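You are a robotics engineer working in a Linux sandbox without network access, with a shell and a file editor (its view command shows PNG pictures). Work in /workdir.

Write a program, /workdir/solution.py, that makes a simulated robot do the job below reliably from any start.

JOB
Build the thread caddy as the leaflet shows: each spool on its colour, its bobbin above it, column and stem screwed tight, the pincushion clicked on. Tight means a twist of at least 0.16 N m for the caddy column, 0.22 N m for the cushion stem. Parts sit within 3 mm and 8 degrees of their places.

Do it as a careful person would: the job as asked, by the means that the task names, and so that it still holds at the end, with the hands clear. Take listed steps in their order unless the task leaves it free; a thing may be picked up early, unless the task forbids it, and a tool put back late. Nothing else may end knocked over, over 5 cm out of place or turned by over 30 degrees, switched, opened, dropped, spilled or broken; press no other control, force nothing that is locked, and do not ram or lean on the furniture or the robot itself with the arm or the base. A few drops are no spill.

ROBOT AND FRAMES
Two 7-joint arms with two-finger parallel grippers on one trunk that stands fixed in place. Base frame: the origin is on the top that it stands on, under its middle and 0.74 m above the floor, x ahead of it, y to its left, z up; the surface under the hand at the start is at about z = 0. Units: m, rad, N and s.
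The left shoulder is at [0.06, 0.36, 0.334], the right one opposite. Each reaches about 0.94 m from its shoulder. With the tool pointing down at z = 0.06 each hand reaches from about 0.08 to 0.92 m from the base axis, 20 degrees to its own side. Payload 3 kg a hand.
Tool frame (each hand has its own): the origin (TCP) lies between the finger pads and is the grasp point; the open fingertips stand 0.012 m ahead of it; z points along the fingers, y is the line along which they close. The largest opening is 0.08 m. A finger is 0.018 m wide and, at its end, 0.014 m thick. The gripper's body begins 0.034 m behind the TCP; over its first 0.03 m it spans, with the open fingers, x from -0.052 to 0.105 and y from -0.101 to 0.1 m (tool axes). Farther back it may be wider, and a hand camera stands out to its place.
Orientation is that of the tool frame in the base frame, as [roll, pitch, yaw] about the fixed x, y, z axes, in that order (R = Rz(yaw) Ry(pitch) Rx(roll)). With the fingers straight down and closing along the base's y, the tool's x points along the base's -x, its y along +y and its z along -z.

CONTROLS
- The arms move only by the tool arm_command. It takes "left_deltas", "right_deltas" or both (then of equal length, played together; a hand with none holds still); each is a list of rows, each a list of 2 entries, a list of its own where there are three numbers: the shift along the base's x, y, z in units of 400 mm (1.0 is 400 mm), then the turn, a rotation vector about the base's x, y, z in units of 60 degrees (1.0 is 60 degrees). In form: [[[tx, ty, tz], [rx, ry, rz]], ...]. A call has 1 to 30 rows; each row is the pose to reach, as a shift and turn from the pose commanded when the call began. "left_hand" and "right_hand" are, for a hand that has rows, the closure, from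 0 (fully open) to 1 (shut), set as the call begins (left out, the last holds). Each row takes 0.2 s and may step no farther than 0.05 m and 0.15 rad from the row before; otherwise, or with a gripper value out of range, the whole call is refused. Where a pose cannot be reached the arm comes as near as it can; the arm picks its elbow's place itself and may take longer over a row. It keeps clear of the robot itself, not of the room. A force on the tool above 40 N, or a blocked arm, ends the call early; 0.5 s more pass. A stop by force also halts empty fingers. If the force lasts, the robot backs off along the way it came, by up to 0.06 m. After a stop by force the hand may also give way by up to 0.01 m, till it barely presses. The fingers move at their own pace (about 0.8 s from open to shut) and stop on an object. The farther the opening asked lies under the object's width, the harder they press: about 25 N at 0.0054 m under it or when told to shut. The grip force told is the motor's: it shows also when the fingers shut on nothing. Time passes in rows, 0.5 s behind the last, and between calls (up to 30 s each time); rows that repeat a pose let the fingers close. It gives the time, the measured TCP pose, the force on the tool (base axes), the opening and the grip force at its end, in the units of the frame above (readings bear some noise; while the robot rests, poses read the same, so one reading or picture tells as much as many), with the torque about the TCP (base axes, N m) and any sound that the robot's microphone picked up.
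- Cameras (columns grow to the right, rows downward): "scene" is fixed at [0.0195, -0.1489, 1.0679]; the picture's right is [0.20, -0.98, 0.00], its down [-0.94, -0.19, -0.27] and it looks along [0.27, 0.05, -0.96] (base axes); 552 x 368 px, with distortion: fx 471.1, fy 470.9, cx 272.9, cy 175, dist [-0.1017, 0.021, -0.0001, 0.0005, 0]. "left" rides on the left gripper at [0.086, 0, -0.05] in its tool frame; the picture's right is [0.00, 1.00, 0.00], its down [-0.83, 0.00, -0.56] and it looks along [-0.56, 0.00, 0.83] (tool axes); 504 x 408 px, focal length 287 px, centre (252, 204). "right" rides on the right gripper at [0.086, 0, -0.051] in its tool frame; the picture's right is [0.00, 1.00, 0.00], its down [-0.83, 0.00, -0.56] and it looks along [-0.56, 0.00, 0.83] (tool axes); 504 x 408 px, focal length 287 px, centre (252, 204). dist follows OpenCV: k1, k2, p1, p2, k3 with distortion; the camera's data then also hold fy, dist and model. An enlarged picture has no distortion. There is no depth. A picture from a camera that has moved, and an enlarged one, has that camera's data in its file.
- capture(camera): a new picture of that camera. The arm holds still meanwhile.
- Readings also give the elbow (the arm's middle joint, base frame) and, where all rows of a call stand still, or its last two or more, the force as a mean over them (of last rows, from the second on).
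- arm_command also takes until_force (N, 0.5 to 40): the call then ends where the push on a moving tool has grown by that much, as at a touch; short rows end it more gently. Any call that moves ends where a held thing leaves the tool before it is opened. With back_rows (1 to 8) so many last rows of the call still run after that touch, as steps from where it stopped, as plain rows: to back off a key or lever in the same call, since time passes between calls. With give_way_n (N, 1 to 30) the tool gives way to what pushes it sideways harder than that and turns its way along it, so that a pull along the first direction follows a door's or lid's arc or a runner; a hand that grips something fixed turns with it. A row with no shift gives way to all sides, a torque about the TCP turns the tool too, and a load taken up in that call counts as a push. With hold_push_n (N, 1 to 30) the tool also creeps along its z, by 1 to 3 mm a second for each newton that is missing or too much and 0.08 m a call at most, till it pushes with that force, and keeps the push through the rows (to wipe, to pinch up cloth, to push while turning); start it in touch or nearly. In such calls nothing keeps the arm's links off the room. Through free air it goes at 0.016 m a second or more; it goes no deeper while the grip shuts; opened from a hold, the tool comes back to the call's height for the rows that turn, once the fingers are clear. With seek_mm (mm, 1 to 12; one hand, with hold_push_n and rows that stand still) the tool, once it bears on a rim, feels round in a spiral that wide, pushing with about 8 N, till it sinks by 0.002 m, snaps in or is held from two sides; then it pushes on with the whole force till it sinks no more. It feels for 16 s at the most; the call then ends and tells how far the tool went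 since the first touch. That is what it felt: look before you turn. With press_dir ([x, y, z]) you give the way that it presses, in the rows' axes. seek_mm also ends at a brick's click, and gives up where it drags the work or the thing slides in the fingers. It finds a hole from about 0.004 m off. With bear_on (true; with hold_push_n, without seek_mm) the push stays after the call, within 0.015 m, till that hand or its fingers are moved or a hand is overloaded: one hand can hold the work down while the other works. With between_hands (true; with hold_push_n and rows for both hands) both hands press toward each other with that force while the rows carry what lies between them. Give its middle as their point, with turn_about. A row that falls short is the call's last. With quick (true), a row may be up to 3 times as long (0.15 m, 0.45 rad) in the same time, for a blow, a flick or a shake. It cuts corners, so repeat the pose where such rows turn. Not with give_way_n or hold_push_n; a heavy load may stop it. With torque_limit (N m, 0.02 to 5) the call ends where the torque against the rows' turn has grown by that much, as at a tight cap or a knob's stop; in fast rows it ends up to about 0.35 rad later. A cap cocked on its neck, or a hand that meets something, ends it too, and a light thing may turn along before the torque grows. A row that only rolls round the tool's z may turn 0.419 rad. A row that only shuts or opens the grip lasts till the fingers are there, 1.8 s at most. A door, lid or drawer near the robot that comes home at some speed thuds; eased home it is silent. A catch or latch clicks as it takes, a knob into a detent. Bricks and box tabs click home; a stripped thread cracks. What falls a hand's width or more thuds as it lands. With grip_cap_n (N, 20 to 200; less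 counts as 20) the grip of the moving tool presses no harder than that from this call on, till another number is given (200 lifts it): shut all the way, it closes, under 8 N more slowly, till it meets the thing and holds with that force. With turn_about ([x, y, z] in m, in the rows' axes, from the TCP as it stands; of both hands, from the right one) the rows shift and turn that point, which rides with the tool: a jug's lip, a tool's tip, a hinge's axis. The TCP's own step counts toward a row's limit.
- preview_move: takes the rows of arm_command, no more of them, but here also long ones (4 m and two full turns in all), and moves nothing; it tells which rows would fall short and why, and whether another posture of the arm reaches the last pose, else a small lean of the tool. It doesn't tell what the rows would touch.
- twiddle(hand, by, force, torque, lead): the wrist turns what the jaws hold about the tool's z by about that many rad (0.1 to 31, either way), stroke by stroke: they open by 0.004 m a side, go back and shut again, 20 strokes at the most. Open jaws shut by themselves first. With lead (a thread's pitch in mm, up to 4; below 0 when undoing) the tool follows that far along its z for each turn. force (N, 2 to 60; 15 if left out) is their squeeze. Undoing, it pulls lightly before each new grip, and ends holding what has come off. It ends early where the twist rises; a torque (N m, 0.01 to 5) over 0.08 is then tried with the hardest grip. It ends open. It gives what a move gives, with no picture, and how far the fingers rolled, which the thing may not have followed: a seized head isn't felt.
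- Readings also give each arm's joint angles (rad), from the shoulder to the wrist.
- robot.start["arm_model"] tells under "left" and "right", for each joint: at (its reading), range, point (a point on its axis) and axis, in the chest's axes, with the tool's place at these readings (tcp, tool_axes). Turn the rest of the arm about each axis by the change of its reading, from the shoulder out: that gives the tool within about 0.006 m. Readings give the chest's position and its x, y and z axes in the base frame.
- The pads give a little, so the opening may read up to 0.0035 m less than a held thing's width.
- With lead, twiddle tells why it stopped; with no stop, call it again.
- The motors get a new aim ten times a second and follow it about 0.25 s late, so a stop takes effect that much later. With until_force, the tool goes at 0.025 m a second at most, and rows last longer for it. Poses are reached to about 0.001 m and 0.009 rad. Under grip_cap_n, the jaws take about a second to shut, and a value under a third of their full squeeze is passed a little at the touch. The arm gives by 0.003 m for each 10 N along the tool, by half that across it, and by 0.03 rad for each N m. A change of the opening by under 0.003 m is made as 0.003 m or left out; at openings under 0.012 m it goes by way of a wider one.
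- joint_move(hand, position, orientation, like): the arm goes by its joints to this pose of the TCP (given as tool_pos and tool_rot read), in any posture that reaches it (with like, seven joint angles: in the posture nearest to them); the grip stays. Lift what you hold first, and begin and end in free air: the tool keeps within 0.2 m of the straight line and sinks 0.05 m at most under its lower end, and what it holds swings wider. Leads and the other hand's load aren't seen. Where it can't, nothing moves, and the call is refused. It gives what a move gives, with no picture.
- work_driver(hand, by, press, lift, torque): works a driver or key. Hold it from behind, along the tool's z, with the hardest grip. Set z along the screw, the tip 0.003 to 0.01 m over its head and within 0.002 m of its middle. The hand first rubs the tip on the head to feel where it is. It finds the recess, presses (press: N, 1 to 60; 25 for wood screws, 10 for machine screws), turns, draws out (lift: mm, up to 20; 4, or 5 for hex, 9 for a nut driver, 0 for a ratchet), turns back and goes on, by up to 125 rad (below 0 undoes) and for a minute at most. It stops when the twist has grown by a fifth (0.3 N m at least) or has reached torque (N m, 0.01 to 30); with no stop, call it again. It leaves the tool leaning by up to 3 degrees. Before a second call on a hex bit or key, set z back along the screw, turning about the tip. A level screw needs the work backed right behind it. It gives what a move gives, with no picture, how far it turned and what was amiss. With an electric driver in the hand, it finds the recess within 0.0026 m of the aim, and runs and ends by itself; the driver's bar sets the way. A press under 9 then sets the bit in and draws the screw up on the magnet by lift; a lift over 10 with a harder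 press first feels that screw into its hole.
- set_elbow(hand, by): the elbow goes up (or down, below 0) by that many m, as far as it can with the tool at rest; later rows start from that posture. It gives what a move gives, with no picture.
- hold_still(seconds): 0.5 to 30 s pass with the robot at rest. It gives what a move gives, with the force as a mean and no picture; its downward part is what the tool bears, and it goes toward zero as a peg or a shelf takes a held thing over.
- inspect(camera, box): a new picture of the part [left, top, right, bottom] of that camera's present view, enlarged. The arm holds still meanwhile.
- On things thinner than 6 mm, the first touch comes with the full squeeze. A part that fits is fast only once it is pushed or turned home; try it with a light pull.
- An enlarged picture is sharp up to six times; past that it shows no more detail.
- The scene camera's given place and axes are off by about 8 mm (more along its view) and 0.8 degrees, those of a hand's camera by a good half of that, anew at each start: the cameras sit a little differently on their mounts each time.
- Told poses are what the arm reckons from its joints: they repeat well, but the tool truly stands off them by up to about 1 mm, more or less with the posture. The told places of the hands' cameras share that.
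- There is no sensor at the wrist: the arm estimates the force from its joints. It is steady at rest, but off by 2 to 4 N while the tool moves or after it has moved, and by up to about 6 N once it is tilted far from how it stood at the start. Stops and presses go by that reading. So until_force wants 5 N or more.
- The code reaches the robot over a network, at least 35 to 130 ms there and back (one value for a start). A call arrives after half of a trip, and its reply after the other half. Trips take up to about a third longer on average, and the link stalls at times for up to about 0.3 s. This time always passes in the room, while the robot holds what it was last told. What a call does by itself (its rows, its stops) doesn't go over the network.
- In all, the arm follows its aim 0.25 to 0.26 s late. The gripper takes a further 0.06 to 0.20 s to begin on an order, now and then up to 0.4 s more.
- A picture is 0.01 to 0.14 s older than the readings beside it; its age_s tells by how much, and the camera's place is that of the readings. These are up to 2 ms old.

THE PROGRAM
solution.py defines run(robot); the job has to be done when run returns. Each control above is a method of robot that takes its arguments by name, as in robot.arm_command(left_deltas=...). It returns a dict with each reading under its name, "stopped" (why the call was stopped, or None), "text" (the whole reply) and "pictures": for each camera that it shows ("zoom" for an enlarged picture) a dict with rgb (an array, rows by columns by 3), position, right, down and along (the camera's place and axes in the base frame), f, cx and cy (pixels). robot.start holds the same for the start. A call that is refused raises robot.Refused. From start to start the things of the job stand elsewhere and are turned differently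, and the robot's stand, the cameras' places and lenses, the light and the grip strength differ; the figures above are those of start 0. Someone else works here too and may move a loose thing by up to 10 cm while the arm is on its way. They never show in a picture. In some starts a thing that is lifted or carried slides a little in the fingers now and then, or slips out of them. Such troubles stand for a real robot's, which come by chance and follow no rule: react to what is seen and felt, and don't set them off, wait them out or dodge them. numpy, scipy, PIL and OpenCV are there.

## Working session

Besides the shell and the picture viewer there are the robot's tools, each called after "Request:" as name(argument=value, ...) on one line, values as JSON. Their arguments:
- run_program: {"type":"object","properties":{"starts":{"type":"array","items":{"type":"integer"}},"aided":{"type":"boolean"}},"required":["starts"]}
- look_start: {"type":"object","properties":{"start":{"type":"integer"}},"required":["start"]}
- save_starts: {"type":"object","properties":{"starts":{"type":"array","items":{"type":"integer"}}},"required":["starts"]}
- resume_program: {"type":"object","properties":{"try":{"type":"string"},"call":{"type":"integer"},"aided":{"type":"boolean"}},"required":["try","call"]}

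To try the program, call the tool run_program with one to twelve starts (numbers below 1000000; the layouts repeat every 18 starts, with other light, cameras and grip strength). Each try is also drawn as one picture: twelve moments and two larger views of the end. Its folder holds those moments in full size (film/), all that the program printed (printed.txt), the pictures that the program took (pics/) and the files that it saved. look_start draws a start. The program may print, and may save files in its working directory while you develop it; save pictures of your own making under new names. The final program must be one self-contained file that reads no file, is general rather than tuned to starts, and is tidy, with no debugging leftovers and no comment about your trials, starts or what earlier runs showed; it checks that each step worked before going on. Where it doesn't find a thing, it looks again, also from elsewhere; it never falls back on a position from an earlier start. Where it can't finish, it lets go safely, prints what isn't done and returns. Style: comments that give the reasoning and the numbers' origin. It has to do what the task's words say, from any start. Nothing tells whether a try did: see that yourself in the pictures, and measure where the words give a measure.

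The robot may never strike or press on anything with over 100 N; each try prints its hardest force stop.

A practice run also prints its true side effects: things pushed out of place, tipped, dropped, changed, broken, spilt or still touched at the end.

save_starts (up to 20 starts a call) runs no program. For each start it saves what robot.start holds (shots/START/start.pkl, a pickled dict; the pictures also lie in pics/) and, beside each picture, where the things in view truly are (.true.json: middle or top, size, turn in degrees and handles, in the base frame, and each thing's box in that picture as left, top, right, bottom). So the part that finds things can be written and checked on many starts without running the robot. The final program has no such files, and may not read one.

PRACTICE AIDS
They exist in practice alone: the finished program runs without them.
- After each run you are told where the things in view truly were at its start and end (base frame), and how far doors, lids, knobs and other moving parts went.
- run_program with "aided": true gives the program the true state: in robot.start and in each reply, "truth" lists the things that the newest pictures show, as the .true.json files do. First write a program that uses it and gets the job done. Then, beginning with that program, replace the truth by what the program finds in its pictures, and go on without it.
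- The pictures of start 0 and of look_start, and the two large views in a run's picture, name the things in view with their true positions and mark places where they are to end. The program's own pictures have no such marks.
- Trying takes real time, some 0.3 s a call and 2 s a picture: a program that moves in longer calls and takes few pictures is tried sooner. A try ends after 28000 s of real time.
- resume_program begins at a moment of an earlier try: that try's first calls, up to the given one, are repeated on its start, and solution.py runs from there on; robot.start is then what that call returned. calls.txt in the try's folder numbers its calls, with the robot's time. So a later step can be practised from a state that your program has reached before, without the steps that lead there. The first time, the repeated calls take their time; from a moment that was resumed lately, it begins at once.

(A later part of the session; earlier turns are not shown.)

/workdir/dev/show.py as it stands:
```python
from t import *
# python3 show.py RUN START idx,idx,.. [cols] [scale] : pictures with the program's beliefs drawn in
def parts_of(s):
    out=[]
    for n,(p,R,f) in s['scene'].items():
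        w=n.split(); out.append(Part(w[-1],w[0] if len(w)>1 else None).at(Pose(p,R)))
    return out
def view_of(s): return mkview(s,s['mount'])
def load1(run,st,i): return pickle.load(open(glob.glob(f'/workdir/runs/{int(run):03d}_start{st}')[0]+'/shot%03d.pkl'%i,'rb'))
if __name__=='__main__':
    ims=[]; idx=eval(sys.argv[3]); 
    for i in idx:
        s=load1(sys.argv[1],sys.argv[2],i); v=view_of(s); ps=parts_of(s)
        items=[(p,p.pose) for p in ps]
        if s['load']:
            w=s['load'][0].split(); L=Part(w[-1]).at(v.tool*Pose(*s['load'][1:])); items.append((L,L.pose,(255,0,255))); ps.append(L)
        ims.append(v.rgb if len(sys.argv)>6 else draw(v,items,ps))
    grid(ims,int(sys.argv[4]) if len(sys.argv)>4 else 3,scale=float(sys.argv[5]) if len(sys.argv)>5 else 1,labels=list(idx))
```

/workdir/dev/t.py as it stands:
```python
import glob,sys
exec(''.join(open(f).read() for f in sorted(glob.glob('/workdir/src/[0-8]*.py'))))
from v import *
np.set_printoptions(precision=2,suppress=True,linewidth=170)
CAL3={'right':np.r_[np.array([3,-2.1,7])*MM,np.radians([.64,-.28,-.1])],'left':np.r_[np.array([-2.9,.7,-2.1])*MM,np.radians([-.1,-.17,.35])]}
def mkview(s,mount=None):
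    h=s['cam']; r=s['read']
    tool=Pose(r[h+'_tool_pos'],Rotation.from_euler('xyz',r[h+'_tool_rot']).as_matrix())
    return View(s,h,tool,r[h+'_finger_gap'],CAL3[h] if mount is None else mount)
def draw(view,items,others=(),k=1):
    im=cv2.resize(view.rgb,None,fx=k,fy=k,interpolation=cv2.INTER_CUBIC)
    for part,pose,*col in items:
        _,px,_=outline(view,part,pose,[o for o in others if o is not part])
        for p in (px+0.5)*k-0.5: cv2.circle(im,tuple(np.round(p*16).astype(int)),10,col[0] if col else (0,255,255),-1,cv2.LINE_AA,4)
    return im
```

```bash
cd /workdir; cat src/60_arm.py src/40_chain.py
```

```text
# ---------------------------------------------------------------- moving an arm

CAMERA, CAMERA_AXIS = np.array([0.086, 0, -0.05]), np.array([-0.56, 0, 0.83])  # in tool axes
# High up on its own side, where it is in no picture and in nobody's way. The shoulder
# itself faces the table's middle, so that its wide housing stands across the way there.
PARKED = np.array([0.65, -0.2, -1.55, 1.0, -0.2, 2.1, -0.8])
HAND_KEEPS, LINK_KEEPS = 0.017, 0.008  # the robot stops about this far short of itself
ELBOW_PLAY = 0.02  # elbow and forearm are squarer than balls, and in rows the arm picks its elbow's place itself
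TOUCH = 7  # N; the force reading is off by up to 4 N while the arm moves


class Space:
    """What an arm has to keep clear of: the things on the table, and the robot with its other arm."""

    def __init__(self, arm, other_posture=PARKED, but=None):
        self.chain, self.things = arm.chain, arm.scene.balls(but)
        hand = [*arm.other.chain.pose(other_posture)((0.02, 0, -0.07)), 0.115]
        self.robot = np.vstack([arm.scene.pedestals, arm.other.chain.balls(other_posture), hand])

    def room(self, q, boxes, floor=-1.0):
        """A posture's least clearances from the things, and from the robot beyond what it keeps anyway."""
        tool, links = self.chain.pose(q), self.chain.balls(q)
        padded = np.vstack([links[7:-3] + (0, 0, 0, ELBOW_PLAY), links[-3:]])
        things = min(clearance(tool, boxes, self.things, floor), gap_between(padded, self.things),
                     (padded[:, 2] - padded[:, 3]).min())
        robot = min(clearance(tool, boxes, np.vstack([self.robot, links[:7]])) - HAND_KEEPS,
                    gap_between(links[7:], self.robot) - LINK_KEEPS)
        return np.array([things, robot])


class Arm:
    def __init__(self, robot, hand, readings, scene):
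        self.robot, self.hand, self.readings, self.scene = robot, hand, readings, scene
        self.chain = Chain(robot.start, hand)
        self.other = None
        self.mount = np.zeros(6)
        self.first_tool = self.tool
        self.load = self.hold = None  # the held part, and its pose in tool axes
        self.aim = self.tool  # the pose last commanded, from which rows count
        self.shunned = []  # tool poses that it set out for without success
        self.heard = ""  # the sounds since it last gripped something

    def call(self, control, **arguments):
        try:
            reply = getattr(self.robot, control)(**arguments)
        except self.robot.Refused as refusal:
            raise Setback(f"{control} was refused: {refusal}") from None
        self.readings.update(reply)
        self.heard += reply["text"].partition("heard:")[2]
        return reply

    def read(self, name):
        return np.array(self.readings[f"{self.hand}_{name}"], float)

    @property
    def tool(self):
        return Pose(self.read("tool_pos"), Rotation.from_euler("xyz", self.read("tool_rot")).as_matrix())

    @property
    def q(self):
        return self.read("joint angles")

    @property
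    def gap(self):
        return float(self.read("finger_gap"))

    @property
    def carried(self):
        """The load where it is now, as a list of one or none."""
        return [self.load.at(self.tool * self.hold)] if self.load else []

    def boxes(self):
        """The hand and its load."""
        boxes = hand_boxes(self.gap)
        return boxes if self.load is None else np.vstack([boxes, load_box(self.load, self.hold)])

    def misgiving(self, tool):
        """A cost of up to 2 for each time that it failed at a tool pose like this one."""
        return sum(max(0, 2 - 4 * norm(rotvec(tool.R @ t.R.T))) for t in self.shunned if norm(tool.p - t.p) < 0.03)

    @contextmanager
    def attempt(self, tool):
        """If the way to this tool pose ends in a setback, the pose is shunned from then on."""
        self.shunned.append(tool)
        yield
        self.shunned.pop()

    def check_grip(self):
        if self.load and self.gap < 0.4 * GRIPS[self.load.kind][1]:
            part, self.load = self.load, None
            raise Setback(f"the {part.name} is not in the fingers")

    # ---- short, straight moves

    def deltas(self, poses):
        return {f"{self.hand}_deltas": [[((pose.p - self.aim.p) / 0.4).tolist(),
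                                         (rotvec(pose.R @ self.aim.R.T) / (np.pi / 3)).tolist()] for pose in poses]}

    def rows(self, poses, **options):
        """Goes through the poses in one call. Tells whether it reached the last."""
        stopped = self.call("arm_command", **self.deltas(poses), **options)["stopped"]
        reached = not stopped and norm(poses[-1].p - self.tool.p) < 4 * MM
        self.aim = poses[-1] if reached else self.tool
        return reached

    def line(self, pose, step=0.025):
        way = self.aim.way_to(pose)
        n = int(np.clip(np.ceil(max(norm(way[:3]) / step, norm(way[3:]) / 0.08)), 1, 30))
        return [self.aim.nudged(k / n * way) for k in range(1, n + 1)]

    def check_way(self, poses):
        """An arm that can't follow its rows strays from them, which it must not do among the parts."""
        if "fall short" in self.call("preview_move", **self.deltas(poses))["text"]:
            raise Detour(f"the {self.hand} arm would fall short")

    def go(self, poses):
        if not self.rows(poses):
            raise Setback(f"the {self.hand} arm was stopped: {self.readings['stopped'] or 'it fell short'}")

    def move(self, pose):
        self.go(self.line(pose))

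    def settle(self, pose):
        """A move ends within a millimetre; the joints' friction decides where. Another try may do better."""
        for _ in range(4):
            self.move(pose)
            if norm((pose.p - self.tool.p)[:2]) < 0.5 * MM:
                break
            self.aim = Pose(0.5 * (self.aim.p + self.tool.p), self.aim.R)

    def feel(self, pose, step=0.005):
        """Goes down toward the pose until it touches something, and gives the height that is
        left. A stop counts as a touch only if a second try gets no farther."""
        for _ in range(4):
            start, before = self.aim, self.tool.p[2]
            if self.rows(self.line(pose, step), until_force=TOUCH):
                break
            # After a stop the commanded pose lies on the line, as far along as the tool got.
            way = start.way_to(pose)
            self.aim = start.nudged(way * np.clip((self.tool.p[2] - start.p[2]) / min(way[2], -1e-6), 0, 1))
            self.check_grip()
            if before - self.tool.p[2] < 1.5 * MM:
                break
        return self.tool.p[2] - pose.p[2]

    def descend(self, pose):
        """Comes down among the parts by feel, for someone may just have moved one under the hand."""
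        if self.feel(pose) > 2.5 * MM:
            raise Setback(f"the {self.hand} hand met something on its way down")

    def press(self, force):
        """Pushes straight down for 2 s; the push stays on."""
        self.call("arm_command", **self.deltas([self.aim] * 10), hold_push_n=force, press_dir=[0, 0, -1])
        self.aim = Pose(at_height(self.aim.p, self.tool.p[2]), self.aim.R)

    def rise(self):
        """Straight up, until the hand and its load are clear of everything or the arm is at its end."""
        boxes, things = self.boxes(), self.scene.balls()
        poses = [self.aim.shifted(rise * Z) for rise in np.arange(0, 0.25, 0.01)]
        free = next((p for p in poses if clearance(p, boxes, things, self.scene.safe_level) > 0.014), poses[-1])
        if free is not poses[0]:
            self.rows(self.line(free, 0.025))

    def set_gap(self, gap):
        self.rows([self.aim], **{f"{self.hand}_hand": float(np.clip(1 - gap / 0.08, 0, 1))})

    # ---- long moves

    def free_route(self, goal):
        """A way through joint space: the direct one, else a higher one, else a roundabout one."""
        space, boxes, start = Space(self, self.other.q), self.boxes(), self.q

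        def room(q):
            return space.room(q, boxes, self.scene.safe_level)

        def free(*route):
            return all(np.all(room(q) > margin) for q in divide(route, 0.04))

        # The ends may be tight, but the way between them is no tighter, and it never touches.
        margin = np.clip(np.minimum(room(start), room(goal)) - 2 * MM, (1 * MM, -1), (0.018, 0.01))
        if free(start, goal):
            return [start, goal]
        for rise in (0.04, 0.08, 0.14, 0.22):
            ends = [self.chain.follow(q, self.chain.pose(q).shifted(rise * Z)) for q in (start, goal)]
            route = [start, *(q for q in ends if q is not None), goal]
            if free(*route):
                return route
        route = roundabout(start, goal, free, self.chain.low + 0.1, self.chain.high - 0.1)
        if route is None:
            raise Detour(f"no free way for the {self.hand} arm")
        return route

    def travel(self, goal):
        """Goes to a posture by a way that is clear of everything known, in hops so short that the
        robot's own path stays close to it. If the arm takes up another posture, the rest is planned anew."""
        self.rise()
        for _ in range(5):
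            for q in divide(self.free_route(goal), 0.8):
                self.hop(q)
                if np.abs(self.q - q).max() > 0.3:
                    break
            if norm(q - goal) < 1e-6:
                return
        raise Detour(f"the {self.hand} arm does not keep to its way")

    def hop(self, q):
        pose = self.chain.pose(q)
        try:
            reply = self.call("joint_move", hand=self.hand, position=pose.p.tolist(), like=q.tolist(),
                              orientation=Rotation.from_matrix(pose.R).as_euler("xyz").tolist())
        except Setback:
            # joint_move keeps a hand's width from the robot's own parts; rows may come nearer.
            poses = [self.chain.pose(between) for between in divide([self.q, q], 0.025)]
            for i in range(0, len(poses), 30):
                self.check_way(poses[i:i + 30])
                self.go(poses[i:i + 30])
            return
        self.aim = self.tool if reply["stopped"] else pose
        if reply["stopped"]:
            raise Setback(f"the {self.hand} arm was stopped: {reply['stopped']}")

    def park(self):
        if np.abs(self.q - PARKED).max() > 0.2:
            self.travel(PARKED)

    # ---- the hand's camera

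    def view_from(self, tool):
        """The camera at this tool pose, for telling what it would show; the picture in it is the first one."""
        view = View(self.robot.start["pictures"][self.hand], self.hand, tool, self.gap, np.zeros(6))
        view.told = tool * self.first_tool.inverse() * view.told
        view.set_mount(self.mount)
        return view

    def look(self, points=None):
        """The whole picture, or one enlarged round these points."""
        if points is None:
            picture = self.call("capture", camera=self.hand)["pictures"][self.hand]
        else:
            view = self.view_from(self.tool)
            low, high = (np.clip(end(view.project(points), 0), 0, view.size) for end in (np.min, np.max))
            # Pixels finer than 0.16 mm would only show how the parts differ from their models.
            least = max(1 / 6, 0.16 * MM / view.pixel_size(points).min())
            half = view.size / 2 * min(1, max(least, *(high - low + 12) / view.size))
            centre = np.clip((low + high) / 2, half, view.size - half)
            box = np.round(np.r_[centre - half, centre + half]).astype(int).tolist()
            picture = self.call("inspect", camera=self.hand, box=box)["pictures"]["zoom"]
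        return View(picture, self.hand, self.tool, self.gap, self.mount)


def divide(route, step):
    """Postures along a route, at most `step` rad apart; the light last joint may turn thrice as far."""
    for a, b in zip(route, route[1:]):
        n = int(np.ceil(np.abs((b - a) / [1, 1, 1, 1, 1.5, 1.5, 3]).max() / step - 1e-6))
        yield from (a + (b - a) * k / n for k in range(1, n + 1))


def roundabout(start, goal, free, low, high):
    """Grows random trees of free ways from both ends until they meet, then cuts the corners."""
    dice, trees = np.random.default_rng(0), ([[start]], [[goal]])
    for k in range(2000):
        tree, facing = trees[k % 2], trees[1 - k % 2]
        way = tree[dice.integers(len(tree))]
        way = [*way, np.clip(way[-1] + 0.25 * dice.normal(size=7), low, high)]
        if free(*way[-2:]):
            tree.append(way)
            rest = min(facing, key=lambda other: norm(other[-1] - way[-1]))
            if free(way[-1], rest[-1]):
                route = way + rest[::-1] if tree is trees[0] else rest + way[::-1]
                kept = [0]
                while kept[-1] < len(route) - 1:
                    ahead = range(len(route) - 1, kept[-1] + 1, -1)
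                    kept.append(next((i for i in ahead if free(route[kept[-1]], route[i])), kept[-1] + 1))
                return [route[i] for i in kept]
    return None


def load_box(part, hold):
    points = hold(part.skin)
    return np.array([[points.min(0), points.max(0)]])


# ---------------------------------------------------------------- the arms' shape and reach

def angle_about(axis, a, b):
    return np.arctan2(dot(np.cross(a, b), axis), dot(a, b) - dot(a, axis) * dot(b, axis))


def two_turns(k1, k2, a, b, branch):
    """Angles for which spin(k1) spin(k2) a = b (Paden and Kahan's second problem)."""
    c, n = k1 @ k2, np.cross(k1, k2)
    u = (dot(b, k1) - c * dot(a, k2)) / (1 - c * c)
    v = (dot(a, k2) - c * dot(b, k1)) / (1 - c * c)
    w = branch * np.sqrt((dot(a, a) - u * u - v * v - 2 * u * v * c) / (n @ n))
    between = u[..., None] * k1 + v[..., None] * k2 + w[..., None] * n
    return angle_about(k1, between, b), angle_about(k2, a, between)


class Chain:
    """An arm's kinematics, from the joint axes that robot.start tells."""

    def __init__(self, start, hand):
        model, chest = start["arm_model"][hand], np.array(start["chest position"])
        self.at = np.array(model["at"])
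        self.low, self.high = np.array(model["range"]).T
        self.points, self.axes = np.array(model["point"]) + chest, unit(np.array(model["axis"]))
        self.tool = Pose(model["tcp"] + chest, Rotation.from_matrix(np.array(model["tool_axes"]).T).as_matrix())
        self.shoulder = self.points[1]

    def forward(self, q):
        """TCP, tool axes and joint points for one posture or many."""
        R, t, joints = np.eye(3), np.zeros(q.shape[:-1] + (3,)), []
        for i in range(7):
            joints.append(apply(R, self.points[i]) + t)
            R = R @ spin(self.axes[i], q[..., i] - self.at[i])
            t = joints[-1] - apply(R, self.points[i])
        return apply(R, self.tool.p) + t, R @ self.tool.R, np.stack(joints, -2)

    def pose(self, q):
        return Pose(*self.forward(q)[:2])

    def postures(self, pose):
        """All postures for a tool pose. Once the last joint is chosen, the wrist's
        place fixes the elbow angle and the other joints follow in closed form."""
        last, wrist_branch, shoulder_branch = (
            g.ravel() for g in np.meshgrid(np.linspace(self.low[6], self.high[6], 200), [1, -1], [1, -1]))
        S, E, W, F = self.points[[1, 3, 5, 6]]
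        k = self.axes
        R7 = pose.R @ self.tool.R.T
        R6 = R7 @ spin(k[6], self.at[6] - last)
        wrist = pose.p + R7 @ (F - self.tool.p) + apply(R6, W - F)
        a, b = S - E, W - E
        bend = angle_about(k[3], a, b)
        with np.errstate(invalid="ignore"):
            d4 = np.sign(bend) * np.arccos((a @ a + b @ b - norm(wrist - S) ** 2) / (2 * norm(a) * norm(b))) - bend
            R4 = spin(k[3], d4)
            d5, d6 = two_turns(k[4], k[5], apply(flip(R6), S - wrist), apply(flip(R4), a) - b, wrist_branch)
            R3 = R6 @ flip(R4 @ spin(k[4], d5) @ spin(k[5], d6))
            d1, d2 = two_turns(k[0], k[1], k[2], apply(R3, k[2]), shoulder_branch)
            d3 = angle_about(k[2], k[3], apply(flip(spin(k[0], d1) @ spin(k[1], d2)) @ R3, k[3]))
        middle = (self.low + self.high) / 2
        q = middle + wrap(np.c_[d1, d2, d3, d4, d5, d6, last - self.at[6]] + self.at - middle)
        return q[self.slack(q) > 0.06]

    def slack(self, q):
        return np.minimum(q - self.low, self.high - q).min(-1)

    def strain(self, q):
        """0 for a relaxed posture: elbow up, wrist not rolled over, joints off their stops."""
        near_stop = np.clip(0.3 - np.minimum(q - self.low, self.high - q), 0, None)
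        return 0.5 * q[..., 2] ** 2 + 0.2 * q[..., 4] ** 2 + 40 * (near_stop ** 2).sum(-1)

    def follow(self, q, pose):
        """The posture for the pose that is nearest to q; None if the arm would have to swing round."""
        postures = self.postures(pose)
        apart = norm(postures - q)
        return postures[apart.argmin()] if len(postures) and apart.min() < 1.2 else None

    def balls(self, q):
        """The links as balls (x, y, z, radius): the first seven are shoulder and upper
        arm, then come elbow, forearm and wrist. The joints' housings stand out sideways."""
        _, R, joints = self.forward(q)
        S, knuckle, E, W, F = joints[[1, 2, 3, 5, 6]]
        across, turned = [], np.eye(3)
        for axis, angle in zip(self.axes, q - self.at):
            across.append(turned @ axis)
            turned = turned @ spin(axis, angle)
        limbs = ((S - 0.072 * across[1], S + 0.072 * across[1], 0.058, 3),
                 (0.75 * S + 0.25 * knuckle, knuckle, 0.06, 4),
                 (E - 0.055 * across[3], E + 0.055 * across[3], 0.058, 2),
                 (E, W + 0.078 * across[5], 0.053, 7),
                 (0.5 * (E + W), W, 0.05, 4),
                 (F - 0.107 * R[:, 2], F, 0.048, 3))
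        return np.array([(*(a + (b - a) * k / (n - 1)), r) for a, b, r, n in limbs for k in range(n)])


# The hand in tool axes, measured in side views: palm, the box on its back,
# the slanted camera in two steps, its bar and the wrist's flange with its handle.
HAND_BOXES = np.array([[(-0.020, -0.101, -0.105), (0.020, 0.101, -0.034)],
                       [(-0.052, -0.016, -0.085), (-0.020, 0.016, -0.045)],
                       [(0.072, -0.020, -0.085), (0.108, 0.020, -0.058)],
                       [(0.072, -0.020, -0.058), (0.099, 0.020, -0.050)],
                       [(0.020, -0.008, -0.100), (0.080, 0.008, -0.064)],
                       [(-0.045, -0.105, -0.160), (0.045, 0.105, -0.100)]])
AMPLE = 0.04  # more room than this makes no difference


def hand_boxes(gap):
    return np.vstack([HAND_BOXES, finger_boxes(gap)])


def lowest(tool, boxes):
    return (tool.p[2] + np.where(CORNERS, boxes[:, 1:], boxes[:, :1]) @ tool.R[2]).min()


def clearance(tool, boxes, balls, floor=-1.0):
    """Least distance, up to AMPLE, from boxes in tool axes to the balls and the floor."""
    bottom = lowest(tool, boxes)
    balls = balls[balls[:, 2] + balls[:, 3] > bottom - AMPLE]
    centres = np.ascontiguousarray(tool.local(balls[:, :3]).T, np.float32)
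    middle, half = boxes.mean(1).astype(np.float32), ((boxes[:, 1] - boxes[:, 0]) / 2).astype(np.float32)
    outside = np.maximum(np.abs(centres - middle[..., None]) - half[..., None], 0)
    distance = np.sqrt(np.einsum("bin,bin->bn", outside, outside).min(0)) - balls[:, 3]
    return min(bottom - floor, distance.min(initial=AMPLE))


def gap_between(a, b):
    """Least distance, up to AMPLE, between two sets of balls."""
    b = b[b[:, 2] + b[:, 3] > (a[:, 2] - a[:, 3]).min() - AMPLE]
    return (cdist(a[:, :3], b[:, :3]) - a[:, 3:] - b[:, 3]).min(initial=AMPLE)


def as_balls(points, radius=0.0):
    return np.c_[points, np.full(len(points), radius)]
```

```bash
cd /workdir; cat src/75_look.py src/80_job.py
```

```text
# ---------------------------------------------------------------- close looks

FINE = 0.4 * MM  # half the width of an edge in an enlarged picture
# Agreement from close by: a part that is there has 0.6 to 0.95, a chance likeness
# up to 0.3, and a fit that has locked on some of the wrong edges up to 0.67.
SEEN, SURE = 0.45, 0.69


def measure_level(view, part, expected, reach, spread, others):
    """Where a part is that can only have slid and turned on its support."""
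    turning = part.keyed or expected.lies
    angles = np.arange(-0.26, 0.27, 0.02) if turning else [0]
    guesses = [expected.nudged(np.r_[0, 0, 0, 0, 0, angle]) for angle in angles]
    return measure(view, part, expected, guesses, lattice(reach, FINE * X, FINE * Y),
                   [reach, reach, spread, 0, 0, 0.2 * turning], others)


def recognise(view, part, hunch, others):
    """The pose of a lost part near the hunch, or None. It may be propped on a tray's rim or a neighbour."""
    level = measure_level(view, part, hunch, 8 * MM, 2 * MM, others)
    middle, floor = level(part.middle), hunch(part.skin)[:, 2].min()
    tilted = [Pose(middle, spin(toward(a), tilt) @ level.R) * Pose(-part.middle)
              for a in HEADINGS[::3] for tilt in (0.07, 0.14, 0.21, 0.3, 0.4)]
    propped = measure(view, part, level, [resting(part, pose, floor) for pose in tilted],
                      lattice(5 * MM, FINE * X, FINE * Y), [5 * MM] * 3 + [0.2] * 3, others)
    score, pose = max((agreement(view, part, level, others), level),
                      (agreement(view, part, propped, others) - 0.08, propped), key=lambda option: option[0])
    return pose if score > FOUND else None


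def surroundings(part, pose):
    """Points that frame the part with 12 mm to spare."""
    return pose(part.skin + 0.012 * unit(part.skin - part.middle))


def locate(arm, part, reach):
    """Measures a loose part from where the hand stands. If it isn't seen, it counts as lost."""
    view, expected = arm.look(surroundings(part, part.pose)), part.pose
    others = arm.scene.near(expected.p, part)
    part.pose = measure_level(view, part, expected, reach, 0.5 * MM, others)
    if agreement(view, part, part.pose, others) < SEEN:
        part.pose = None
        raise Setback(f"the {part.name} is not where it was")


def measure_hold(arm):
    """How the load sits in the fingers. It can only have slid or swung in the pads' plane;
    a wide search follows if a narrow one leaves doubt."""
    arm.check_grip()
    part, tool, expected = arm.load, arm.tool, arm.tool * arm.hold
    view = arm.look(np.vstack([expected(part.skin), tool(circle(0.02, 0.01))]))
    spread = [3 * MM, 3 * MM if part.keyed else MM, 3 * MM, 0.005, 0.1, 0.1 if part.keyed else 0.005]
    closing, sight = tool.R[:, 1], unit(expected(part.middle) - view.eye)
    sideways = (fit([view], part, expected, spread, axes=tool.R).p - expected.p) @ closing * closing
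    for reach, swing in ((0.005, 0.2), (0.014, 0.8)):
        guesses = [tool * Pose(0 * Z, spin(Y, angle)) * arm.hold for angle in np.arange(-swing, swing, 0.02)]
        shifts = sideways + lattice(reach, FINE * np.cross(sight, closing), 1.5 * MM * sight)
        pose = measure(view, part, expected, guesses, shifts, spread, axes=tool.R)
        if (score := agreement(view, part, pose)) > SURE:
            break
    if score < SEEN:
        raise Setback(f"the {part.name} is not seen in the fingers")
    arm.hold = tool.inverse() * pose


def tool_for(arm, place):
    """The tool pose that brings the load to the place; only a keyed part takes its turn about its own axis too."""
    now = arm.tool * arm.hold
    axes = place.R if arm.load.keyed else shortest_turn(now.axis, place.axis) @ now.R
    return Pose(place.p, axes) * arm.hold.inverse()


def lookout(arm, start, points, others):
    """The free tool pose nearest to start from which neither the others nor the load hide the points."""
    space = Space(arm)
    shifts = [r * toward(a) + h * Z for r in np.arange(0, 0.11, 0.02) for a in HEADINGS[::3] for h in (0, 0.025, 0.05)]
    for pose in (start.shifted(shift) for shift in sorted(shifts, key=norm)):
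        load = [arm.load.at(pose * arm.hold)] if arm.load else []
        if arm.view_from(pose).shows(points, others + load).all():
            q = arm.chain.follow(arm.q, pose)
            if q is not None and np.all(space.room(q, arm.boxes()) > (6 * MM, 0)):
                return pose
    return start


def measure_anchor(arm, part):
    """Measures the piece of the caddy that the part goes on, round the part's pin. The
    whole assembly can't be mistaken, but its parts have play; so the piece alone has the last word."""
    scene, anchor = arm.scene, part.anchor
    width = 0.035 + part.radius * part.on_pin  # wide enough to see past the part
    view = arm.look(part.home(np.vstack([circle(width, h) for h in (part.pin - 0.04, part.pin + 0.005)])))
    disc = scene.top_disc
    whole = scene.assembly(disc)
    others = [p for p in scene.near(anchor.pose.p) if not (p.fitted and p.rests_on(disc))] + arm.carried
    for reach in (0.004, 0.012):
        # Its true height is known, but the arm's reckoning of it may be off by some 0.7 mm.
        pose = measure_level(view, whole, disc.pose.shifted(-scene.base.pose.p[2] * Z), reach, 0.7 * MM, others)
        if (score := agreement(view, whole, pose, others)) > SURE:
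            break
    if score < SEEN:
        raise Setback(f"the {disc.name} is not where it was")
    scene.move_caddy(disc, pose)
    others = scene.near(anchor.pose.p, anchor) + arm.carried
    spread = [0.5 * MM, 0.5 * MM, 0.3 * MM, 0, 0, 0.01 * anchor.keyed]
    scene.move_caddy(anchor, fit([view], anchor, anchor.pose, spread, others, window=0.6 * MM))


def top_of(part):
    return part.home(circle(min(part.radius, 0.01), part.length, 8))


def look_at_pin(arm, part):
    """How the part sits on its pin, or None if it isn't there."""
    home, others = part.home, arm.scene.near(part.home.p, part)
    view = arm.look(surroundings(part, home))
    shifts = lattice(1.3 * MM, FINE * X, FINE * Y)[:, None] + lattice(6 * MM, FINE * Z)
    pose = measure(view, part, home, [home], shifts.reshape(-1, 3),
                   [0.6 * MM, 0.6 * MM, 5 * MM, 0, 0, 0.1 * part.keyed], others)
    return pose if agreement(view, part, pose, others) > SEEN else None


def check_seat(arm, part):
    """Looks whether the part has come to sit on its place; if so, it counts as fitted."""
    arm.move(lookout(arm, arm.aim, top_of(part), arm.scene.near(part.home.p, part)))
    if part.kind in FASTENED:  # the work on it may have pushed the caddy along
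        measure_anchor(arm, part)
    part.pose = look_at_pin(arm, part)
    if part.pose is None or norm(part.pose.p - part.home.p) > 2.5 * MM:
        raise Setback(f"the {part.name} does not sit on its place")
    part.pose, part.fitted = Pose(part.home.p, part.pose.R), True


# ---------------------------------------------------------------- handling

# Where a part misses its pin, it is tried this far to each side: bore and chamfer forgive 1.7 mm.
PECKS = [0 * Z, 0 * Z, *(1.5 * MM * toward(a) for a in np.radians([0, 180, 90, 270]))]


def withdraw(way):
    arm = way.arm
    arm.move(Pose(at_height(arm.aim.p, max(arm.aim.p[2], arm.chain.pose(way.above).p[2])), arm.aim.R))


def grip(part, way):
    arm = way.arm
    arm.other.park()
    part.pose = planned = way.tool * way.hold
    arm.set_gap(opening(part))
    with arm.attempt(way.tool):
        arm.travel(way.above)
        locate(arm, part, 0.010)
        if part.apart(part.pose, planned) > 6 * MM:
            raise Setback(f"the {part.name} has been moved")
        tool = part.pose * way.hold.inverse()
        arm.check_way(arm.line(tool))
        # A second look from just above it is sharper, and shows whether it is still there.
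        near = (part.pose(part.skin)[:, 2].max() + 0.025 - tool.p[2]) * Z
        arm.descend(tool.shifted(near))
        locate(arm, part, 0.003)
        tool = part.pose * way.hold.inverse()
        arm.settle(tool.shifted(near - 0.008 * Z))
        arm.descend(tool)
        arm.set_gap(0)
        arm.load, arm.hold, arm.heard, part.pose = part, arm.tool.inverse() * part.pose, "", None
        arm.check_grip()


def let_go(arm, part, place):
    arm.set_gap(opening(part))
    arm.load, part.pose = None, place


def destination(arm, spot, wanted):
    """Where the load goes (None for its place) and by which approach. If it can't
    get where it was meant to go as it is held now, it is set down for a new grip."""
    first, arms = [spot] if spot or arm.load is wanted else [], [arm, arm.other]
    for spot in first + free_spots(arms, arm.load)[:25] + beds(arms, arm.load):
        if way := way_to_put(arm, arm.load, arm.hold, spot, 2 * WORST):
            return spot, way
    raise Setback(f"there is no way to put the {arm.load.name} anywhere")


def deliver(arm, spot, wanted):
    """Carries the load over its destination and puts it there, planning anew whenever it has slid."""
    part = arm.load
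    arm.other.park()
    measure_hold(arm)
    for _ in range(6):
        spot, way = destination(arm, spot, wanted)
        with arm.attempt(way.tool):
            arm.travel(way.above)
        measure_hold(arm)
        if as_planned(way) and (set_down(way, spot) if spot else put_on(way)):
            return withdraw(way)
    raise Setback(f"the {part.name} keeps sliding in the fingers")


def as_planned(way):
    return way.arm.load.apart(way.arm.hold, way.hold) < 3 * MM


def set_down(way, spot):
    arm = way.arm
    spot = Pose(spot.p, (way.tool * way.hold).R)
    tool = tool_for(arm, spot).shifted(way.drop * Z)
    with arm.attempt(way.tool):
        arm.check_way(arm.line(tool))
    arm.descend(tool.shifted(0.012 * Z))
    if arm.feel(tool.shifted(-0.5 * MM * Z), 3 * MM) > 4 * MM:
        raise Setback(f"the spot for the {arm.load.name} is not free")
    let_go(arm, arm.load, spot)
    return True


def put_on(way):
    """Brings the load onto the tip of its pin and then home. Tells False if it slid before that."""
    arm, part = way.arm, way.arm.load
    # On the tip it stops with 4.6 mm or more left to go. Past it, a part goes all
    # the way, but one with a thread or a catch only until 3 mm are left.
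    missed = 3.9 * MM if part.kind in FASTENED else 2.2 * MM
    for peck in PECKS:
        over = tool_for(arm, part.home).shifted((part.pin + LOOK_RISE) * Z)
        pose = lookout(arm, over, part.home(circle(5 * MM, part.pin, 8)), arm.scene.near(part.home.p, part.anchor))
        with arm.attempt(way.tool):
            arm.check_way(arm.line(pose))
        arm.move(pose)
        measure_hold(arm)
        if not as_planned(way):
            return False
        measure_anchor(arm, part)
        tool = tool_for(arm, part.home).shifted(peck)
        if norm((tool.p - arm.aim.p)[:2]) > 5 * MM:
            arm.move(Pose(at_height(tool.p, arm.aim.p[2]), tool.R))
        with arm.attempt(way.tool):
            arm.check_way(arm.line(tool.shifted(way.drop * Z)))
        arm.settle(tool.shifted((part.pin + 3 * MM) * Z))
        if arm.feel(tool.shifted((part.pin - 6 * MM) * Z), 1.5 * MM) < missed:
            if part.kind in SCREWS and not in_line(arm.hold):
                let_go(arm, part, Pose((arm.tool * arm.hold).p))  # it stands on its stud, to be gripped anew
            else:
                seat(arm, tool.shifted(way.drop * Z))
            return True
        arm.move(tool.shifted((part.pin + LOOK_RISE) * Z))
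    arm.shunned.append(way.tool)
    raise Setback(f"the {part.name} does not find its pin")


def seat(arm, tool):
    """Takes a load that is on its pin the rest of the way, toward this tool pose, and lets it go.
    Unless it was felt or heard to go all the way home, a look has to show that."""
    part = arm.load
    try:
        if part.kind in FASTENED:
            part.fitted = screw(arm) if part.kind in SCREWS else click(arm)
        else:
            arm.feel(tool)  # should it bind on the way, it slides the rest once it is let go
    finally:
        let_go(arm, part, part.home)  # in any case, or the hand might lift the whole caddy by it
    arm.move(arm.aim.shifted(max(0.04, part.pin) * Z))
    if not part.fitted:
        check_seat(arm, part)


def screw(arm):
    """Screws the load tight, and tells whether that took all the turns of its thread.
    Both threads are M8, with a pitch of 1.25 mm, and are tight after 25 rad."""
    def twiddle(by, torque, force):
        reply = arm.call("twiddle", hand=arm.hand, by=by, force=force, torque=torque, lead=1.25)
        arm.aim = arm.tool
        rolled.append(reply.get("fingers rolled", 0))
        return "rose to the torque" in (reply["stopped"] or "")

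    part, rolled = arm.load, []
    arm.press(6)
    # The twist builds up over the last 50 degrees. One more stroke takes up the rest of them; else
    # the stem would later turn the column on, and the tier with it. The slim column needs the
    # hardest grip for that, and may slip even so. On the stem that grip would turn the whole caddy.
    tight, firm = SCREWS[part.kind], 60 if part.kind == "column" else 20
    if not any(twiddle(30, tight, 20) and (twiddle(1, 0.32, firm) or twiddle(6, tight, firm)) for _ in range(4)):
        raise Setback(f"the {part.name} does not get tight")
    return 24 < sum(rolled) < 28


def click(arm):
    """Presses ever harder until the catch is heard, then eases off so that the arm won't spring down."""
    def clicked(force):
        arm.press(force)
        return "snap" in arm.heard or "click" in arm.heard

    done = any(clicked(force) for force in (12, 18, 24, 30, 30))
    arm.press(4)
    if not done:
        raise Setback("the cushion does not click on")
    return True


# ---------------------------------------------------------------- the job

# Places of the TCP, heading and pitch from which the cameras see the whole table
# from two sides, well above the leaflet.
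STATIONS = {"left": (((0.40, 0.45, 0.36), 0, -0.45), ((0.40, 0.12, 0.36), 0, -0.45),
                     ((0.42, 0.00, 0.37), np.pi, -0.15), ((0.42, 0.40, 0.37), np.pi, -0.15)),
            "right": (((0.40, -0.30, 0.36), 0, -0.45), ((0.40, 0.00, 0.36), 0, -0.45),
                      ((0.42, 0.20, 0.37), np.pi, -0.15), ((0.42, -0.25, 0.37), np.pi, -0.15))}


class Job:
    def __init__(self, robot):
        readings = dict(robot.start)
        self.scene = Scene(robot.start)
        self.arms = left, right = [Arm(robot, hand, readings, self.scene) for hand in HANDS]
        left.other, right.other = right, left
        self.troubled = False  # whether things may no longer be as they were last seen

    @property
    def holder(self):
        return next((arm for arm in self.arms if arm.load), None)

    @property
    def missing(self):
        return [p for p in self.scene.parts if p.pose is None and all(arm.load is not p for arm in self.arms)]

    def visit(self, arm, posture):
        """Takes the arm to the posture, if there is one, and tells whether it got there. The other arm makes way."""
        if posture is None:
            return False
        arm.other.park()
        try:
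            with arm.attempt(arm.chain.pose(posture)):
                arm.travel(posture)
        except Detour:
            return False
        return True

    def overview(self, arm):
        views = []
        for place, heading, pitch in STATIONS[arm.hand]:
            postures = arm.chain.postures(Pose(place, hand_axes(heading, pitch)))
            if self.visit(arm, postures[arm.chain.strain(postures).argmin()]):
                views.append(arm.look())
        return views or [arm.look()]

    def survey(self):
        """The first look at the table, which also calibrates the hands' cameras on the base."""
        scene, base = self.scene, self.scene.base
        for arm in self.arms:
            arm.rise()
        views = {arm: self.overview(arm) for arm in self.arms}
        everything = sum(views.values(), [])
        scene.find_caddy(everything)
        for arm in self.arms:
            arm.mount, base.pose = calibrate(views[arm], base)
        scene.find_surroundings(everything)
        # Near views from four sides tell a shift of the camera from a turn of it.
        for arm in reversed(self.arms):
            for heading in np.radians([180, 90, 0, -90]):
                if self.visit(arm, viewpoint(arm, base.pose([0.04 * Z]), 0.24, heading + np.radians([0, -30, 30]))):
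                    views[arm].append(arm.look(base.pose(base.skin)))
            arm.mount, base.pose = calibrate(views[arm], base)
        scene.find_parts(everything)
        self.search(everything)

    def close_up(self, points, others):
        """Brings a camera close to the points, in clear view of them, and gives its arm; or None."""
        arms = sorted(self.arms, key=lambda arm: (arm.load is not None, norm(arm.tool.p - points[0])))
        for distance, arm in itertools.product((0.2, 0.24, 0.3, 0.38), arms):
            if self.visit(arm, viewpoint(arm, points, distance, HEADINGS[::3], others)):
                return arm
        return None

    def follow_hunches(self, views, kind, tried):
        """From afar a fallen part shows too few edges to be sure of, so each likely place is looked at closely."""
        scene, wanted = self.scene, [p for p in self.missing if p.kind == kind]
        for hunch in scene.hunches(views, wanted) if wanted else ():
            part, middle, others = wanted[0], hunch(wanted[0].middle), scene.near(hunch.p)
            if any(part.apart(hunch, pose) < 6 * MM for pose in tried) or any(o.covers(middle) for o in others):
                continue
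            tried.append(hunch)
            if arm := self.close_up(middle + circle(0.008, 0, 4), others):
                view = arm.look(surroundings(part, hunch))
                if pose := recognise(view, part, hunch, others + arm.carried):
                    scene.assign([view], wanted, [pose])
            if not (wanted := [p for p in wanted if p.pose is None]):
                break

    def search(self, views):
        """Finds the missing parts by these views, or else from more places, near the base first."""
        targets = [np.array([[x, y, 0]]) for x in (0.1, 0.3, 0.5) for y in np.arange(-0.6, 0.61, 0.2)]
        targets.sort(key=lambda target: norm(target[0] - self.scene.base.pose.p))
        tried = {kind: [] for kind in LARGE_FIRST}
        for batch in (targets[:7], targets[7:14], targets[14:], []):
            for kind in LARGE_FIRST:
                self.follow_hunches(views, kind, tried[kind])
            if not self.missing:
                return
            views = []
            for target in sorted(batch, key=lambda target: -target[0, 1]):
                arm = self.arms[0 if target[0, 1] > 0.1 else 1]
                if self.visit(arm, viewpoint(arm, target, 0.3, HEADINGS[::4])):
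                    views.append(arm.look())

    def recover(self, wanted):
        """After a setback nothing is taken for granted: not the grip, nor any loose thing's place."""
        self.arms[0].call("hold_still", seconds=1.0)
        for arm in self.arms:
            with suppress(Setback):
                arm.check_grip()
        if wanted in self.missing:
            wanted.pose = wanted.home  # it may have slid down its pin, so the hands keep clear until that is known
        for arm in self.arms:
            arm.rise()
        views = sum((self.overview(arm) for arm in self.arms), [])
        self.scene.check(views)
        # From afar, a bare dot can pass for a part on its pin.
        if wanted.on_pin and (arm := self.close_up(top_of(wanted), self.scene.near(wanted.home.p, wanted))):
            measure_anchor(arm, wanted)
            wanted.pose = look_at_pin(arm, wanted)
        self.search(views)

    def advance(self, part):
        """One transfer toward fitting the part."""
        if self.holder:
            return deliver(self.holder, None, part)
        if part.pose is None:
            raise Setback(f"the {part.name} is not to be found")
        if part.on_pin:
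            return self.complete(part)
        transfer = plan(self.arms, part)
        if transfer is None:
            raise Setback(f"no grip reaches the {part.name}")
        grip(transfer.part, transfer.take)
        withdraw(transfer.take)
        deliver(transfer.take.arm, transfer.spot, part)

    def complete(self, part):
        """Finishes a part that was left on its pin. It isn't lifted, for it may have taken hold."""
        if part.kind not in FASTENED and part.apart(part.pose, part.home) < 2.5 * MM:
            part.pose, part.fitted = Pose(part.home.p, part.pose.R), True
            return
        ways = ways_to_take(self.arms, part, TILTS[:1] if part.kind in SCREWS else TILTS)
        if not ways:
            raise Setback(f"no grip reaches the {part.name}")
        arm = ways[0].arm
        grip(part, ways[0])
        seat(arm, arm.aim.shifted((part.home.p - (arm.tool * arm.hold).p)[2] * Z))
        withdraw(ways[0])

    def fit(self, part):
        """Tells whether the part got to its place. A hard one takes up to five transfers and
        as many detours; the other rounds are spare, unless they keep ending in the same way."""
        reasons = []
        for _ in range(20):
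            try:
                if not self.scene.table:
                    self.survey()
                elif self.troubled:
                    self.recover(part)
                self.troubled = False
                self.advance(part)
            except Detour as detour:
                print(f"{part.name}: {detour}")
            except (Setback, ValueError) as setback:  # the latter if a picture leaves a fit without a solution
                print(f"{part.name}: {setback}")
                self.troubled = True
                reasons.append(str(setback))
            if part.fitted or (len(reasons) >= 5 and len(set(reasons[-5:])) == 1):
                break
        return part.fitted

    def finish(self):
        """Sets down whatever is still held and takes the hands out of the way, in up to three tries each."""
        for arm in self.arms * 3:
            try:
                if arm.load:
                    deliver(arm, None, None)
                arm.park()
            except Setback as setback:
                print(f"{arm.hand} arm: {setback}")


def run(robot):
    job = Job(robot)
    for part in job.scene.parts:
        if not job.fit(part):
            break
    job.finish()
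    undone = [part.name for part in job.scene.parts if not part.fitted]
    print("Not done: " + ", ".join(undone) if undone else "The caddy is built.")
```

```bash
cd /workdir; cat runs/029_start59/printed.txt | tail -20; ls runs/029_start59 | head -20; ls runs/029_start59 | grep shot | tail -3; tail -60 runs/029_start59/log.txt | cut -c1-220; cat dev/s12.py | head -50
```

```text
green spool: the green spool is not where it was
teal bobbin: the right arm would fall short
purple spool: the right arm was stopped: stopped in row 4 (right hand): the held thing left the tool; the commanded pose is now the measured one
purple spool: no grip reaches the purple spool
purple spool: no grip reaches the purple spool
purple spool: no grip reaches the purple spool
purple spool: no grip reaches the purple spool
purple spool: no grip reaches the purple spool
Not done: purple spool, blue spool, pink bobbin, purple bobbin, blue bobbin, cushion
calls.txt
film
film.png
log.txt
pics
printed.txt
shot000.pkl
shot001.pkl
shot002.pkl
shot003.pkl
shot004.pkl
shot005.pkl
shot006.pkl
shot007.pkl
shot008.pkl
shot009.pkl
shot010.pkl
shot011.pkl
shot012.pkl
shot013.pkl
shot174.pkl
shot175.pkl
shot176.pkl
  c705 t1314 r joint  -> [420.3 200.1 369.6] gap 0.0 F[-0.8  0.3  0.3] g26  
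  shot 167 f 287
  c707 t1315 r joint  -> [477.5 -42.9 405.5] gap 0.0 F[-1.8  1.   0.3] g25  
  c708 t1317 r joint  -> [ 419.4 -250.   370.1] gap 0.0 F[-0.4  1.9  0.9] g26  
  shot 168 f 287
     base [310.5 79.0 0.0 | ax 0.0 0.0 | yaw -2.5]
     tier [310.5 79.0 110.0 | ax 0.0 0.0 | yaw -1.3]
     purple spool [680.0 -44.1 14.5 | ax -15.0 55.3 | yaw 105.2]
     blue spool [380.7 336.9 4.0 | ax 0.0 0.0 | yaw -3.9]
     pink bobbin [319.1 334.4 4.0 | ax 0.0 0.0 | yaw 5.1]
     purple bobbin [277.6 260.7 4.0 | ax 0.0 0.0 | yaw 2.4]
     blue bobbin [281.7 -126.9 4.0 | ax 0.0 0.0 | yaw -3.4]
     cushion [458.9 343.6 4.0 | ax 0.0 0.0 | yaw -2.0]
  MISSING []
  PLAN purple spool None 3.0s
  SETBACK in advance : no grip reaches the purple spool (last agreement 0.98)
  RECOVER
  c710 t1322 l hold_ {'seconds': 1.0} -> [246.9 790.1 712.5] gap 15.4 F[3.8 1.7 0.6] g0  
  c711 t1324 r joint  -> [ 495.4 -437.   510. ] gap 0.0 F[-1.8  0.8 -1.1] g26  
  c712 t1326 r joint  -> [ 432.4 -677.6  600.4] gap 0.0 F[-0.7  1.1  0.1] g25  
  c713 t1328 r joint  -> [ 246.  -790.7  713.2] gap 0.0 F[-1.2  2.1 -0.7] g26  
  c714 t1331 l joint  -> [404.  647.9 559. ] gap 15.4 F[ 0.6 -0.3  1.7] g0  
  c715 t1333 l joint  -> [400.1 449.6 359.8] gap 15.4 F[3.1 1.9 1.8] g0  
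  shot 169 f 287
  c717 t1336 l joint  -> [400.5 121.3 359.4] gap 15.4 F[0.9 1.6 2.3] g0  
  shot 170 f 287
  c719 t1339 l joint  -> [419.7  69.6 356.1] gap 15.4 F[3.1 1.4 1.9] g0  
  c720 t1342 l joint  -> [419.9  -0.2 369.7] gap 15.4 F[2.7 0.1 0.8] g0  
  shot 171 f 287
  c722 t1344 l joint  -> [470.1 217.3 379.9] gap 15.4 F[ 1.6 -1.   2.7] g0  
  c723 t1346 l joint  -> [420.  399.4 370.1] gap 15.4 F[ 0.8  0.7 -0.4] g0  
  shot 172 f 287
  c725 t1348 l joint  -> [449.5 545.8 509.7] gap 15.4 F[2.3 2.1 0.5] g0  
  c726 t1350 l joint  -> [382.3 723.8 597.2] gap 15.4 F[ 1.5 -0.8  0.4] g0  
  c727 t1353 l joint  -> [247.  790.7 712.7] gap 15.4 F[ 3.1 -1.1  1. ] g0  
  c728 t1355 r joint  -> [ 450.  -568.6  559.7] gap 0.0 F[-0.2  0.4 -1.1] g26  
  c729 t1357 r joint  -> [ 399.7 -300.1  359.8] gap 0.0 F[-0.3  0.3  1. ] g26  
  shot 173 f 287
  c731 t1359 r joint  -> [399.7   0.6 359.2] gap 0.0 F[-0.1 -0.7  0.5] g25  
  shot 174 f 287
  c733 t1362 r joint  -> [425.8  90.2 358. ] gap 0.0 F[-0.6 -0.7 -0.8] g26  
  c734 t1364 r joint  -> [420.1 199.8 369.5] gap 0.0 F[-1.9 -0.3  0.3] g25  
  shot 175 f 287
  c736 t1367 r joint  -> [477.7 -43.2 405.2] gap 0.0 F[0.1 2.7 1.1] g26  
  c737 t1368 r joint  -> [ 420.  -249.9  370.2] gap 0.0 F[-0.2  2.1  0. ] g26  
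  shot 176 f 287
     base [310.4 79.1 0.0 | ax 0.0 0.0 | yaw -2.5]
     tier [310.4 79.1 110.0 | ax 0.0 0.0 | yaw -1.5]
     purple spool [679.3 -44.9 14.5 | ax -14.6 55.4 | yaw 104.7]
     blue spool [380.7 336.8 4.0 | ax 0.0 0.0 | yaw -4.0]
     pink bobbin [319.3 334.1 4.0 | ax 0.0 0.0 | yaw 6.1]
     purple bobbin [277.3 260.8 4.0 | ax 0.0 0.0 | yaw 2.9]
     blue bobbin [281.6 -126.8 4.0 | ax 0.0 0.0 | yaw -4.2]
     cushion [458.8 343.7 4.0 | ax 0.0 0.0 | yaw -2.1]
  MISSING []
  PLAN purple spool None 3.2s
  SETBACK in advance : no grip reaches the purple spool (last agreement 0.98)
  c739 t1374 r joint  -> [ 496.4 -436.   509.6] gap 0.0 F[0.  1.6 0.3] g25  
  c740 t1376 r joint  -> [ 433.  -676.5  600.5] gap 0.0 F[-1.8  1.3  0.3] g26  
  c741 t1378 r joint  -> [ 247.1 -790.7  712.8] gap 0.0 F[-1.7  1.9 -1.2] g26  
from s5 import *
import os
class FakeRobot:
    def __init__(s,st): s.start=pickle.load(open(f'/workdir/shots/{st%18}/start.pkl','rb'))
def world(st):
    rb=FakeRobot(st); rd=dict(rb.start)
    sc=Scene(rb.start); arms=[Arm(rb,h,rd,sc) for h in HANDS]; arms[0].other,arms[1].other=arms[1],arms[0]
    for h in HANDS: rd[h+'_joint angles']=PARKED
    st_files=sorted(glob.glob(f'/workdir/runs/*_start{st}/state.pkl'))
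    if st_files and not os.path.exists(f'../tmp/scene{st}.pkl'):
        D=pickle.load(open(st_files[-1],'rb')); d=([D['parts'][p.name][:2] if p.name in D['parts'] else None for p in (sc.base,*sc.parts)],D['trays'])
    else:
      try: d=pickle.load(open(f'../tmp/scene{st}.pkl','rb'))
      except FileNotFoundError:
        S,V,B,out=prep(st); sc.base.pose=B.pose; sc.find_surroundings(V); sc.find_parts(V)
        d=([(p.pose.p,p.pose.R) if p.pose else None for p in (sc.base,*sc.parts)],[(t.pose.p,t.pose.R) for t in sc.trays],sc.fixed); pickle.dump(d,open(f'../tmp/scene{st}.pkl','wb'))
    for p,x in zip((sc.base,*sc.parts),d[0]): p.pose=x and Pose(*x)
    sc.trays=[Part('tray').at(Pose(*x)) for x in d[1]]
    if len(sc.trays)==2: sc.fixed=np.vstack([POST,as_balls(sc.base.pose(COUNTER_ROOM),.15),as_balls(sc.trays[0].pose(LEAFLET_ROOM),3*MM),as_balls(sc.trays[1].pose(CLOTH_ROOM),3*MM)])
    sc.table=sc.base.pose
    return sc,arms
def desc(w): 
    return f"{w.arm.hand[0]} {w.cost:.2f} hd {np.degrees(bearing(-w.tool.R[:,0])):4.0f} p {np.arcsin(-w.tool.R[2,0]):.2f} d{w.drop*1000:.0f}"
if __name__=='__main__':
  for st in map(int,sys.argv[1:]):
    sc,arms=world(st); print('START',st,sc.base.pose.p,len(sc.trays),len(sc.balls())); t0=time.time()
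    for part in sc.parts:
        t=time.time(); line=f'{part.name:14}'; hard=False
        if part.pose is not None:
            line+=f'{part.pose.p[:2]}'
            for k in range(6):
                T=plan(arms,part)
                if T is None: line+=' FAIL'; hard=True; break
                hard|=T.cost>4 or T.spot is not None
                line+=f' | {T.part.name if T.part is not part else ""} {desc(T.take)} > {desc(T.put)}'
                if T.spot is None: break
                line+=f' to {T.spot.p[:2]}'; T.part.pose=T.spot
        else: line+=' MISSING'; hard=True
        if hard or os.environ.get('ALL'): print(line,f'{time.time()-t:.1f}s',flush=True)
        part.pose=part.home; part.fitted=True
    print('total %.0fs'%(time.time()-t0),flush=True)
```

```bash
cd /workdir; grep -n "left the tool" -B22 -A8 runs/029_start59/log.txt | cut -c1-200 | head -70; cd dev; OMP_NUM_THREADS=1 python show.py 29 59 "[170,174,171,176]" 2 1.5 raw
```

```text
819-  c571 t1072 r arm_c {'right_hand': 0.5125} -> [334.1 118.  165.4] gap 39.2 F[-2.5  0.2  0.1] g0  
820-  c572 t1074 r arm_c  -> [333.8 117.2 233. ] gap 39.2 F[-2.   1.7 -1.3] g0  
821-  LOOKOUT [34.64 20.    0.  ]
822-  c573 t1075 r arm_c  -> [369.  137.8 233.7] gap 39.2 F[-3.   0.7 -0.7] g0  
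823-  shot 130 f 795
824-  SEAT 0.87 [-0.39 -0.28 -0.1 ] [333.9 118.1 120.2 | ax 0.0 0.0 | yaw -1.5]
825-  c575 t1076 r arm_c  -> [368.6 137.1 278.9] gap 39.2 F[-2.2  0.3 -2.2] g0  
826-====  purple spool
827-  wall 2653 cpu 142
828-  PLAN purple spool ('purple spool', 'r 0.53 hd   20 p -0.25 d0', 'r 1.17 hd  -61 p -0.25 d0', 'None') 0.2s
829-  c576 t1077 r arm_c {'right_hand': 0.5125} -> [368.6 137.3 278.5] gap 39.2 F[-2.1  0.2 -1.8] g0  
830-  c577 t1078 r joint  -> [462.1 -17.6 124.9] gap 39.2 F[-1.7  0.8 -0.1] g0  
831-  shot 131 f 929
832-  LOCATE 0.84 purple spool [462.0 -17.6 0.4 | ax -0.0 -0.0 | yaw -30.0]
833-  c580 t1082 r arm_c {'until_force': 7} -> [462.3 -17.5  75.2] gap 39.2 F[-0.9  0.   0.8] g0  
834-  FEEL left -0.2
835-  shot 132 f 637
836-  LOCATE 0.80 purple spool [462.1 -17.5 0.5 | ax -0.0 -0.0 | yaw -30.0]
837-  c582 t1082 r arm_c  -> [462.3 -17.7  68.1] gap 39.2 F[-1.4  0.8  0.4] g0  
838-  c583 t1084 r arm_c {'until_force': 7} -> [462.1 -17.9  45.2] gap 39.2 F[-1.3  0.7  0.8] g0  
839-  FEEL left -0.3
840-  c584 t1085 r arm_c {'right_hand': 1.0} -> [462.1 -17.8  45.4] gap 28.0 F[-1.3  0.6  1.2] g34  
841:  c585 t1087 r arm_c  -> [461.9 -18.2 125.1] gap 0.0 F[-2.   0.7 -1.7] g25  stopped in row 4 (right hand): the held thing left the tool; the commanded pose is now the measured one
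842:  SETBACK in advance : the right arm was stopped: stopped in row 4 (right hand): the held thing left the tool; the commanded pose is now the measured one (last agreement 0.80)
843-  RECOVER
844-  c586 t1088 l hold_ {'seconds': 1.0} -> [248.2 790.5 712.3] gap 15.4 F[ 0.8 -0.4  0.5] g0  
845-  c587 t1091 r joint  -> [ 638.5 -421.6  504.2] gap 0.0 F[-0.4  0.1 -0.2] g26  
846-  c588 t1093 r joint  -> [ 244.6 -790.9  712.2] gap 0.0 F[0.2 0.7 0. ] g25  
847-  c589 t1096 l joint  -> [403.4 647.7 558.9] gap 15.4 F[ 0.7  1.7 -0.1] g0  
848-  c590 t1098 l joint  -> [399.5 450.1 360.3] gap 15.4 F[2.3 1.4 1.8] g0  
849-  shot 133 f 287
850-  c592 t1100 l joint  -> [399.3 119.6 359.9] gap 15.4 F[0.8 1.6 2.8] g0  
```

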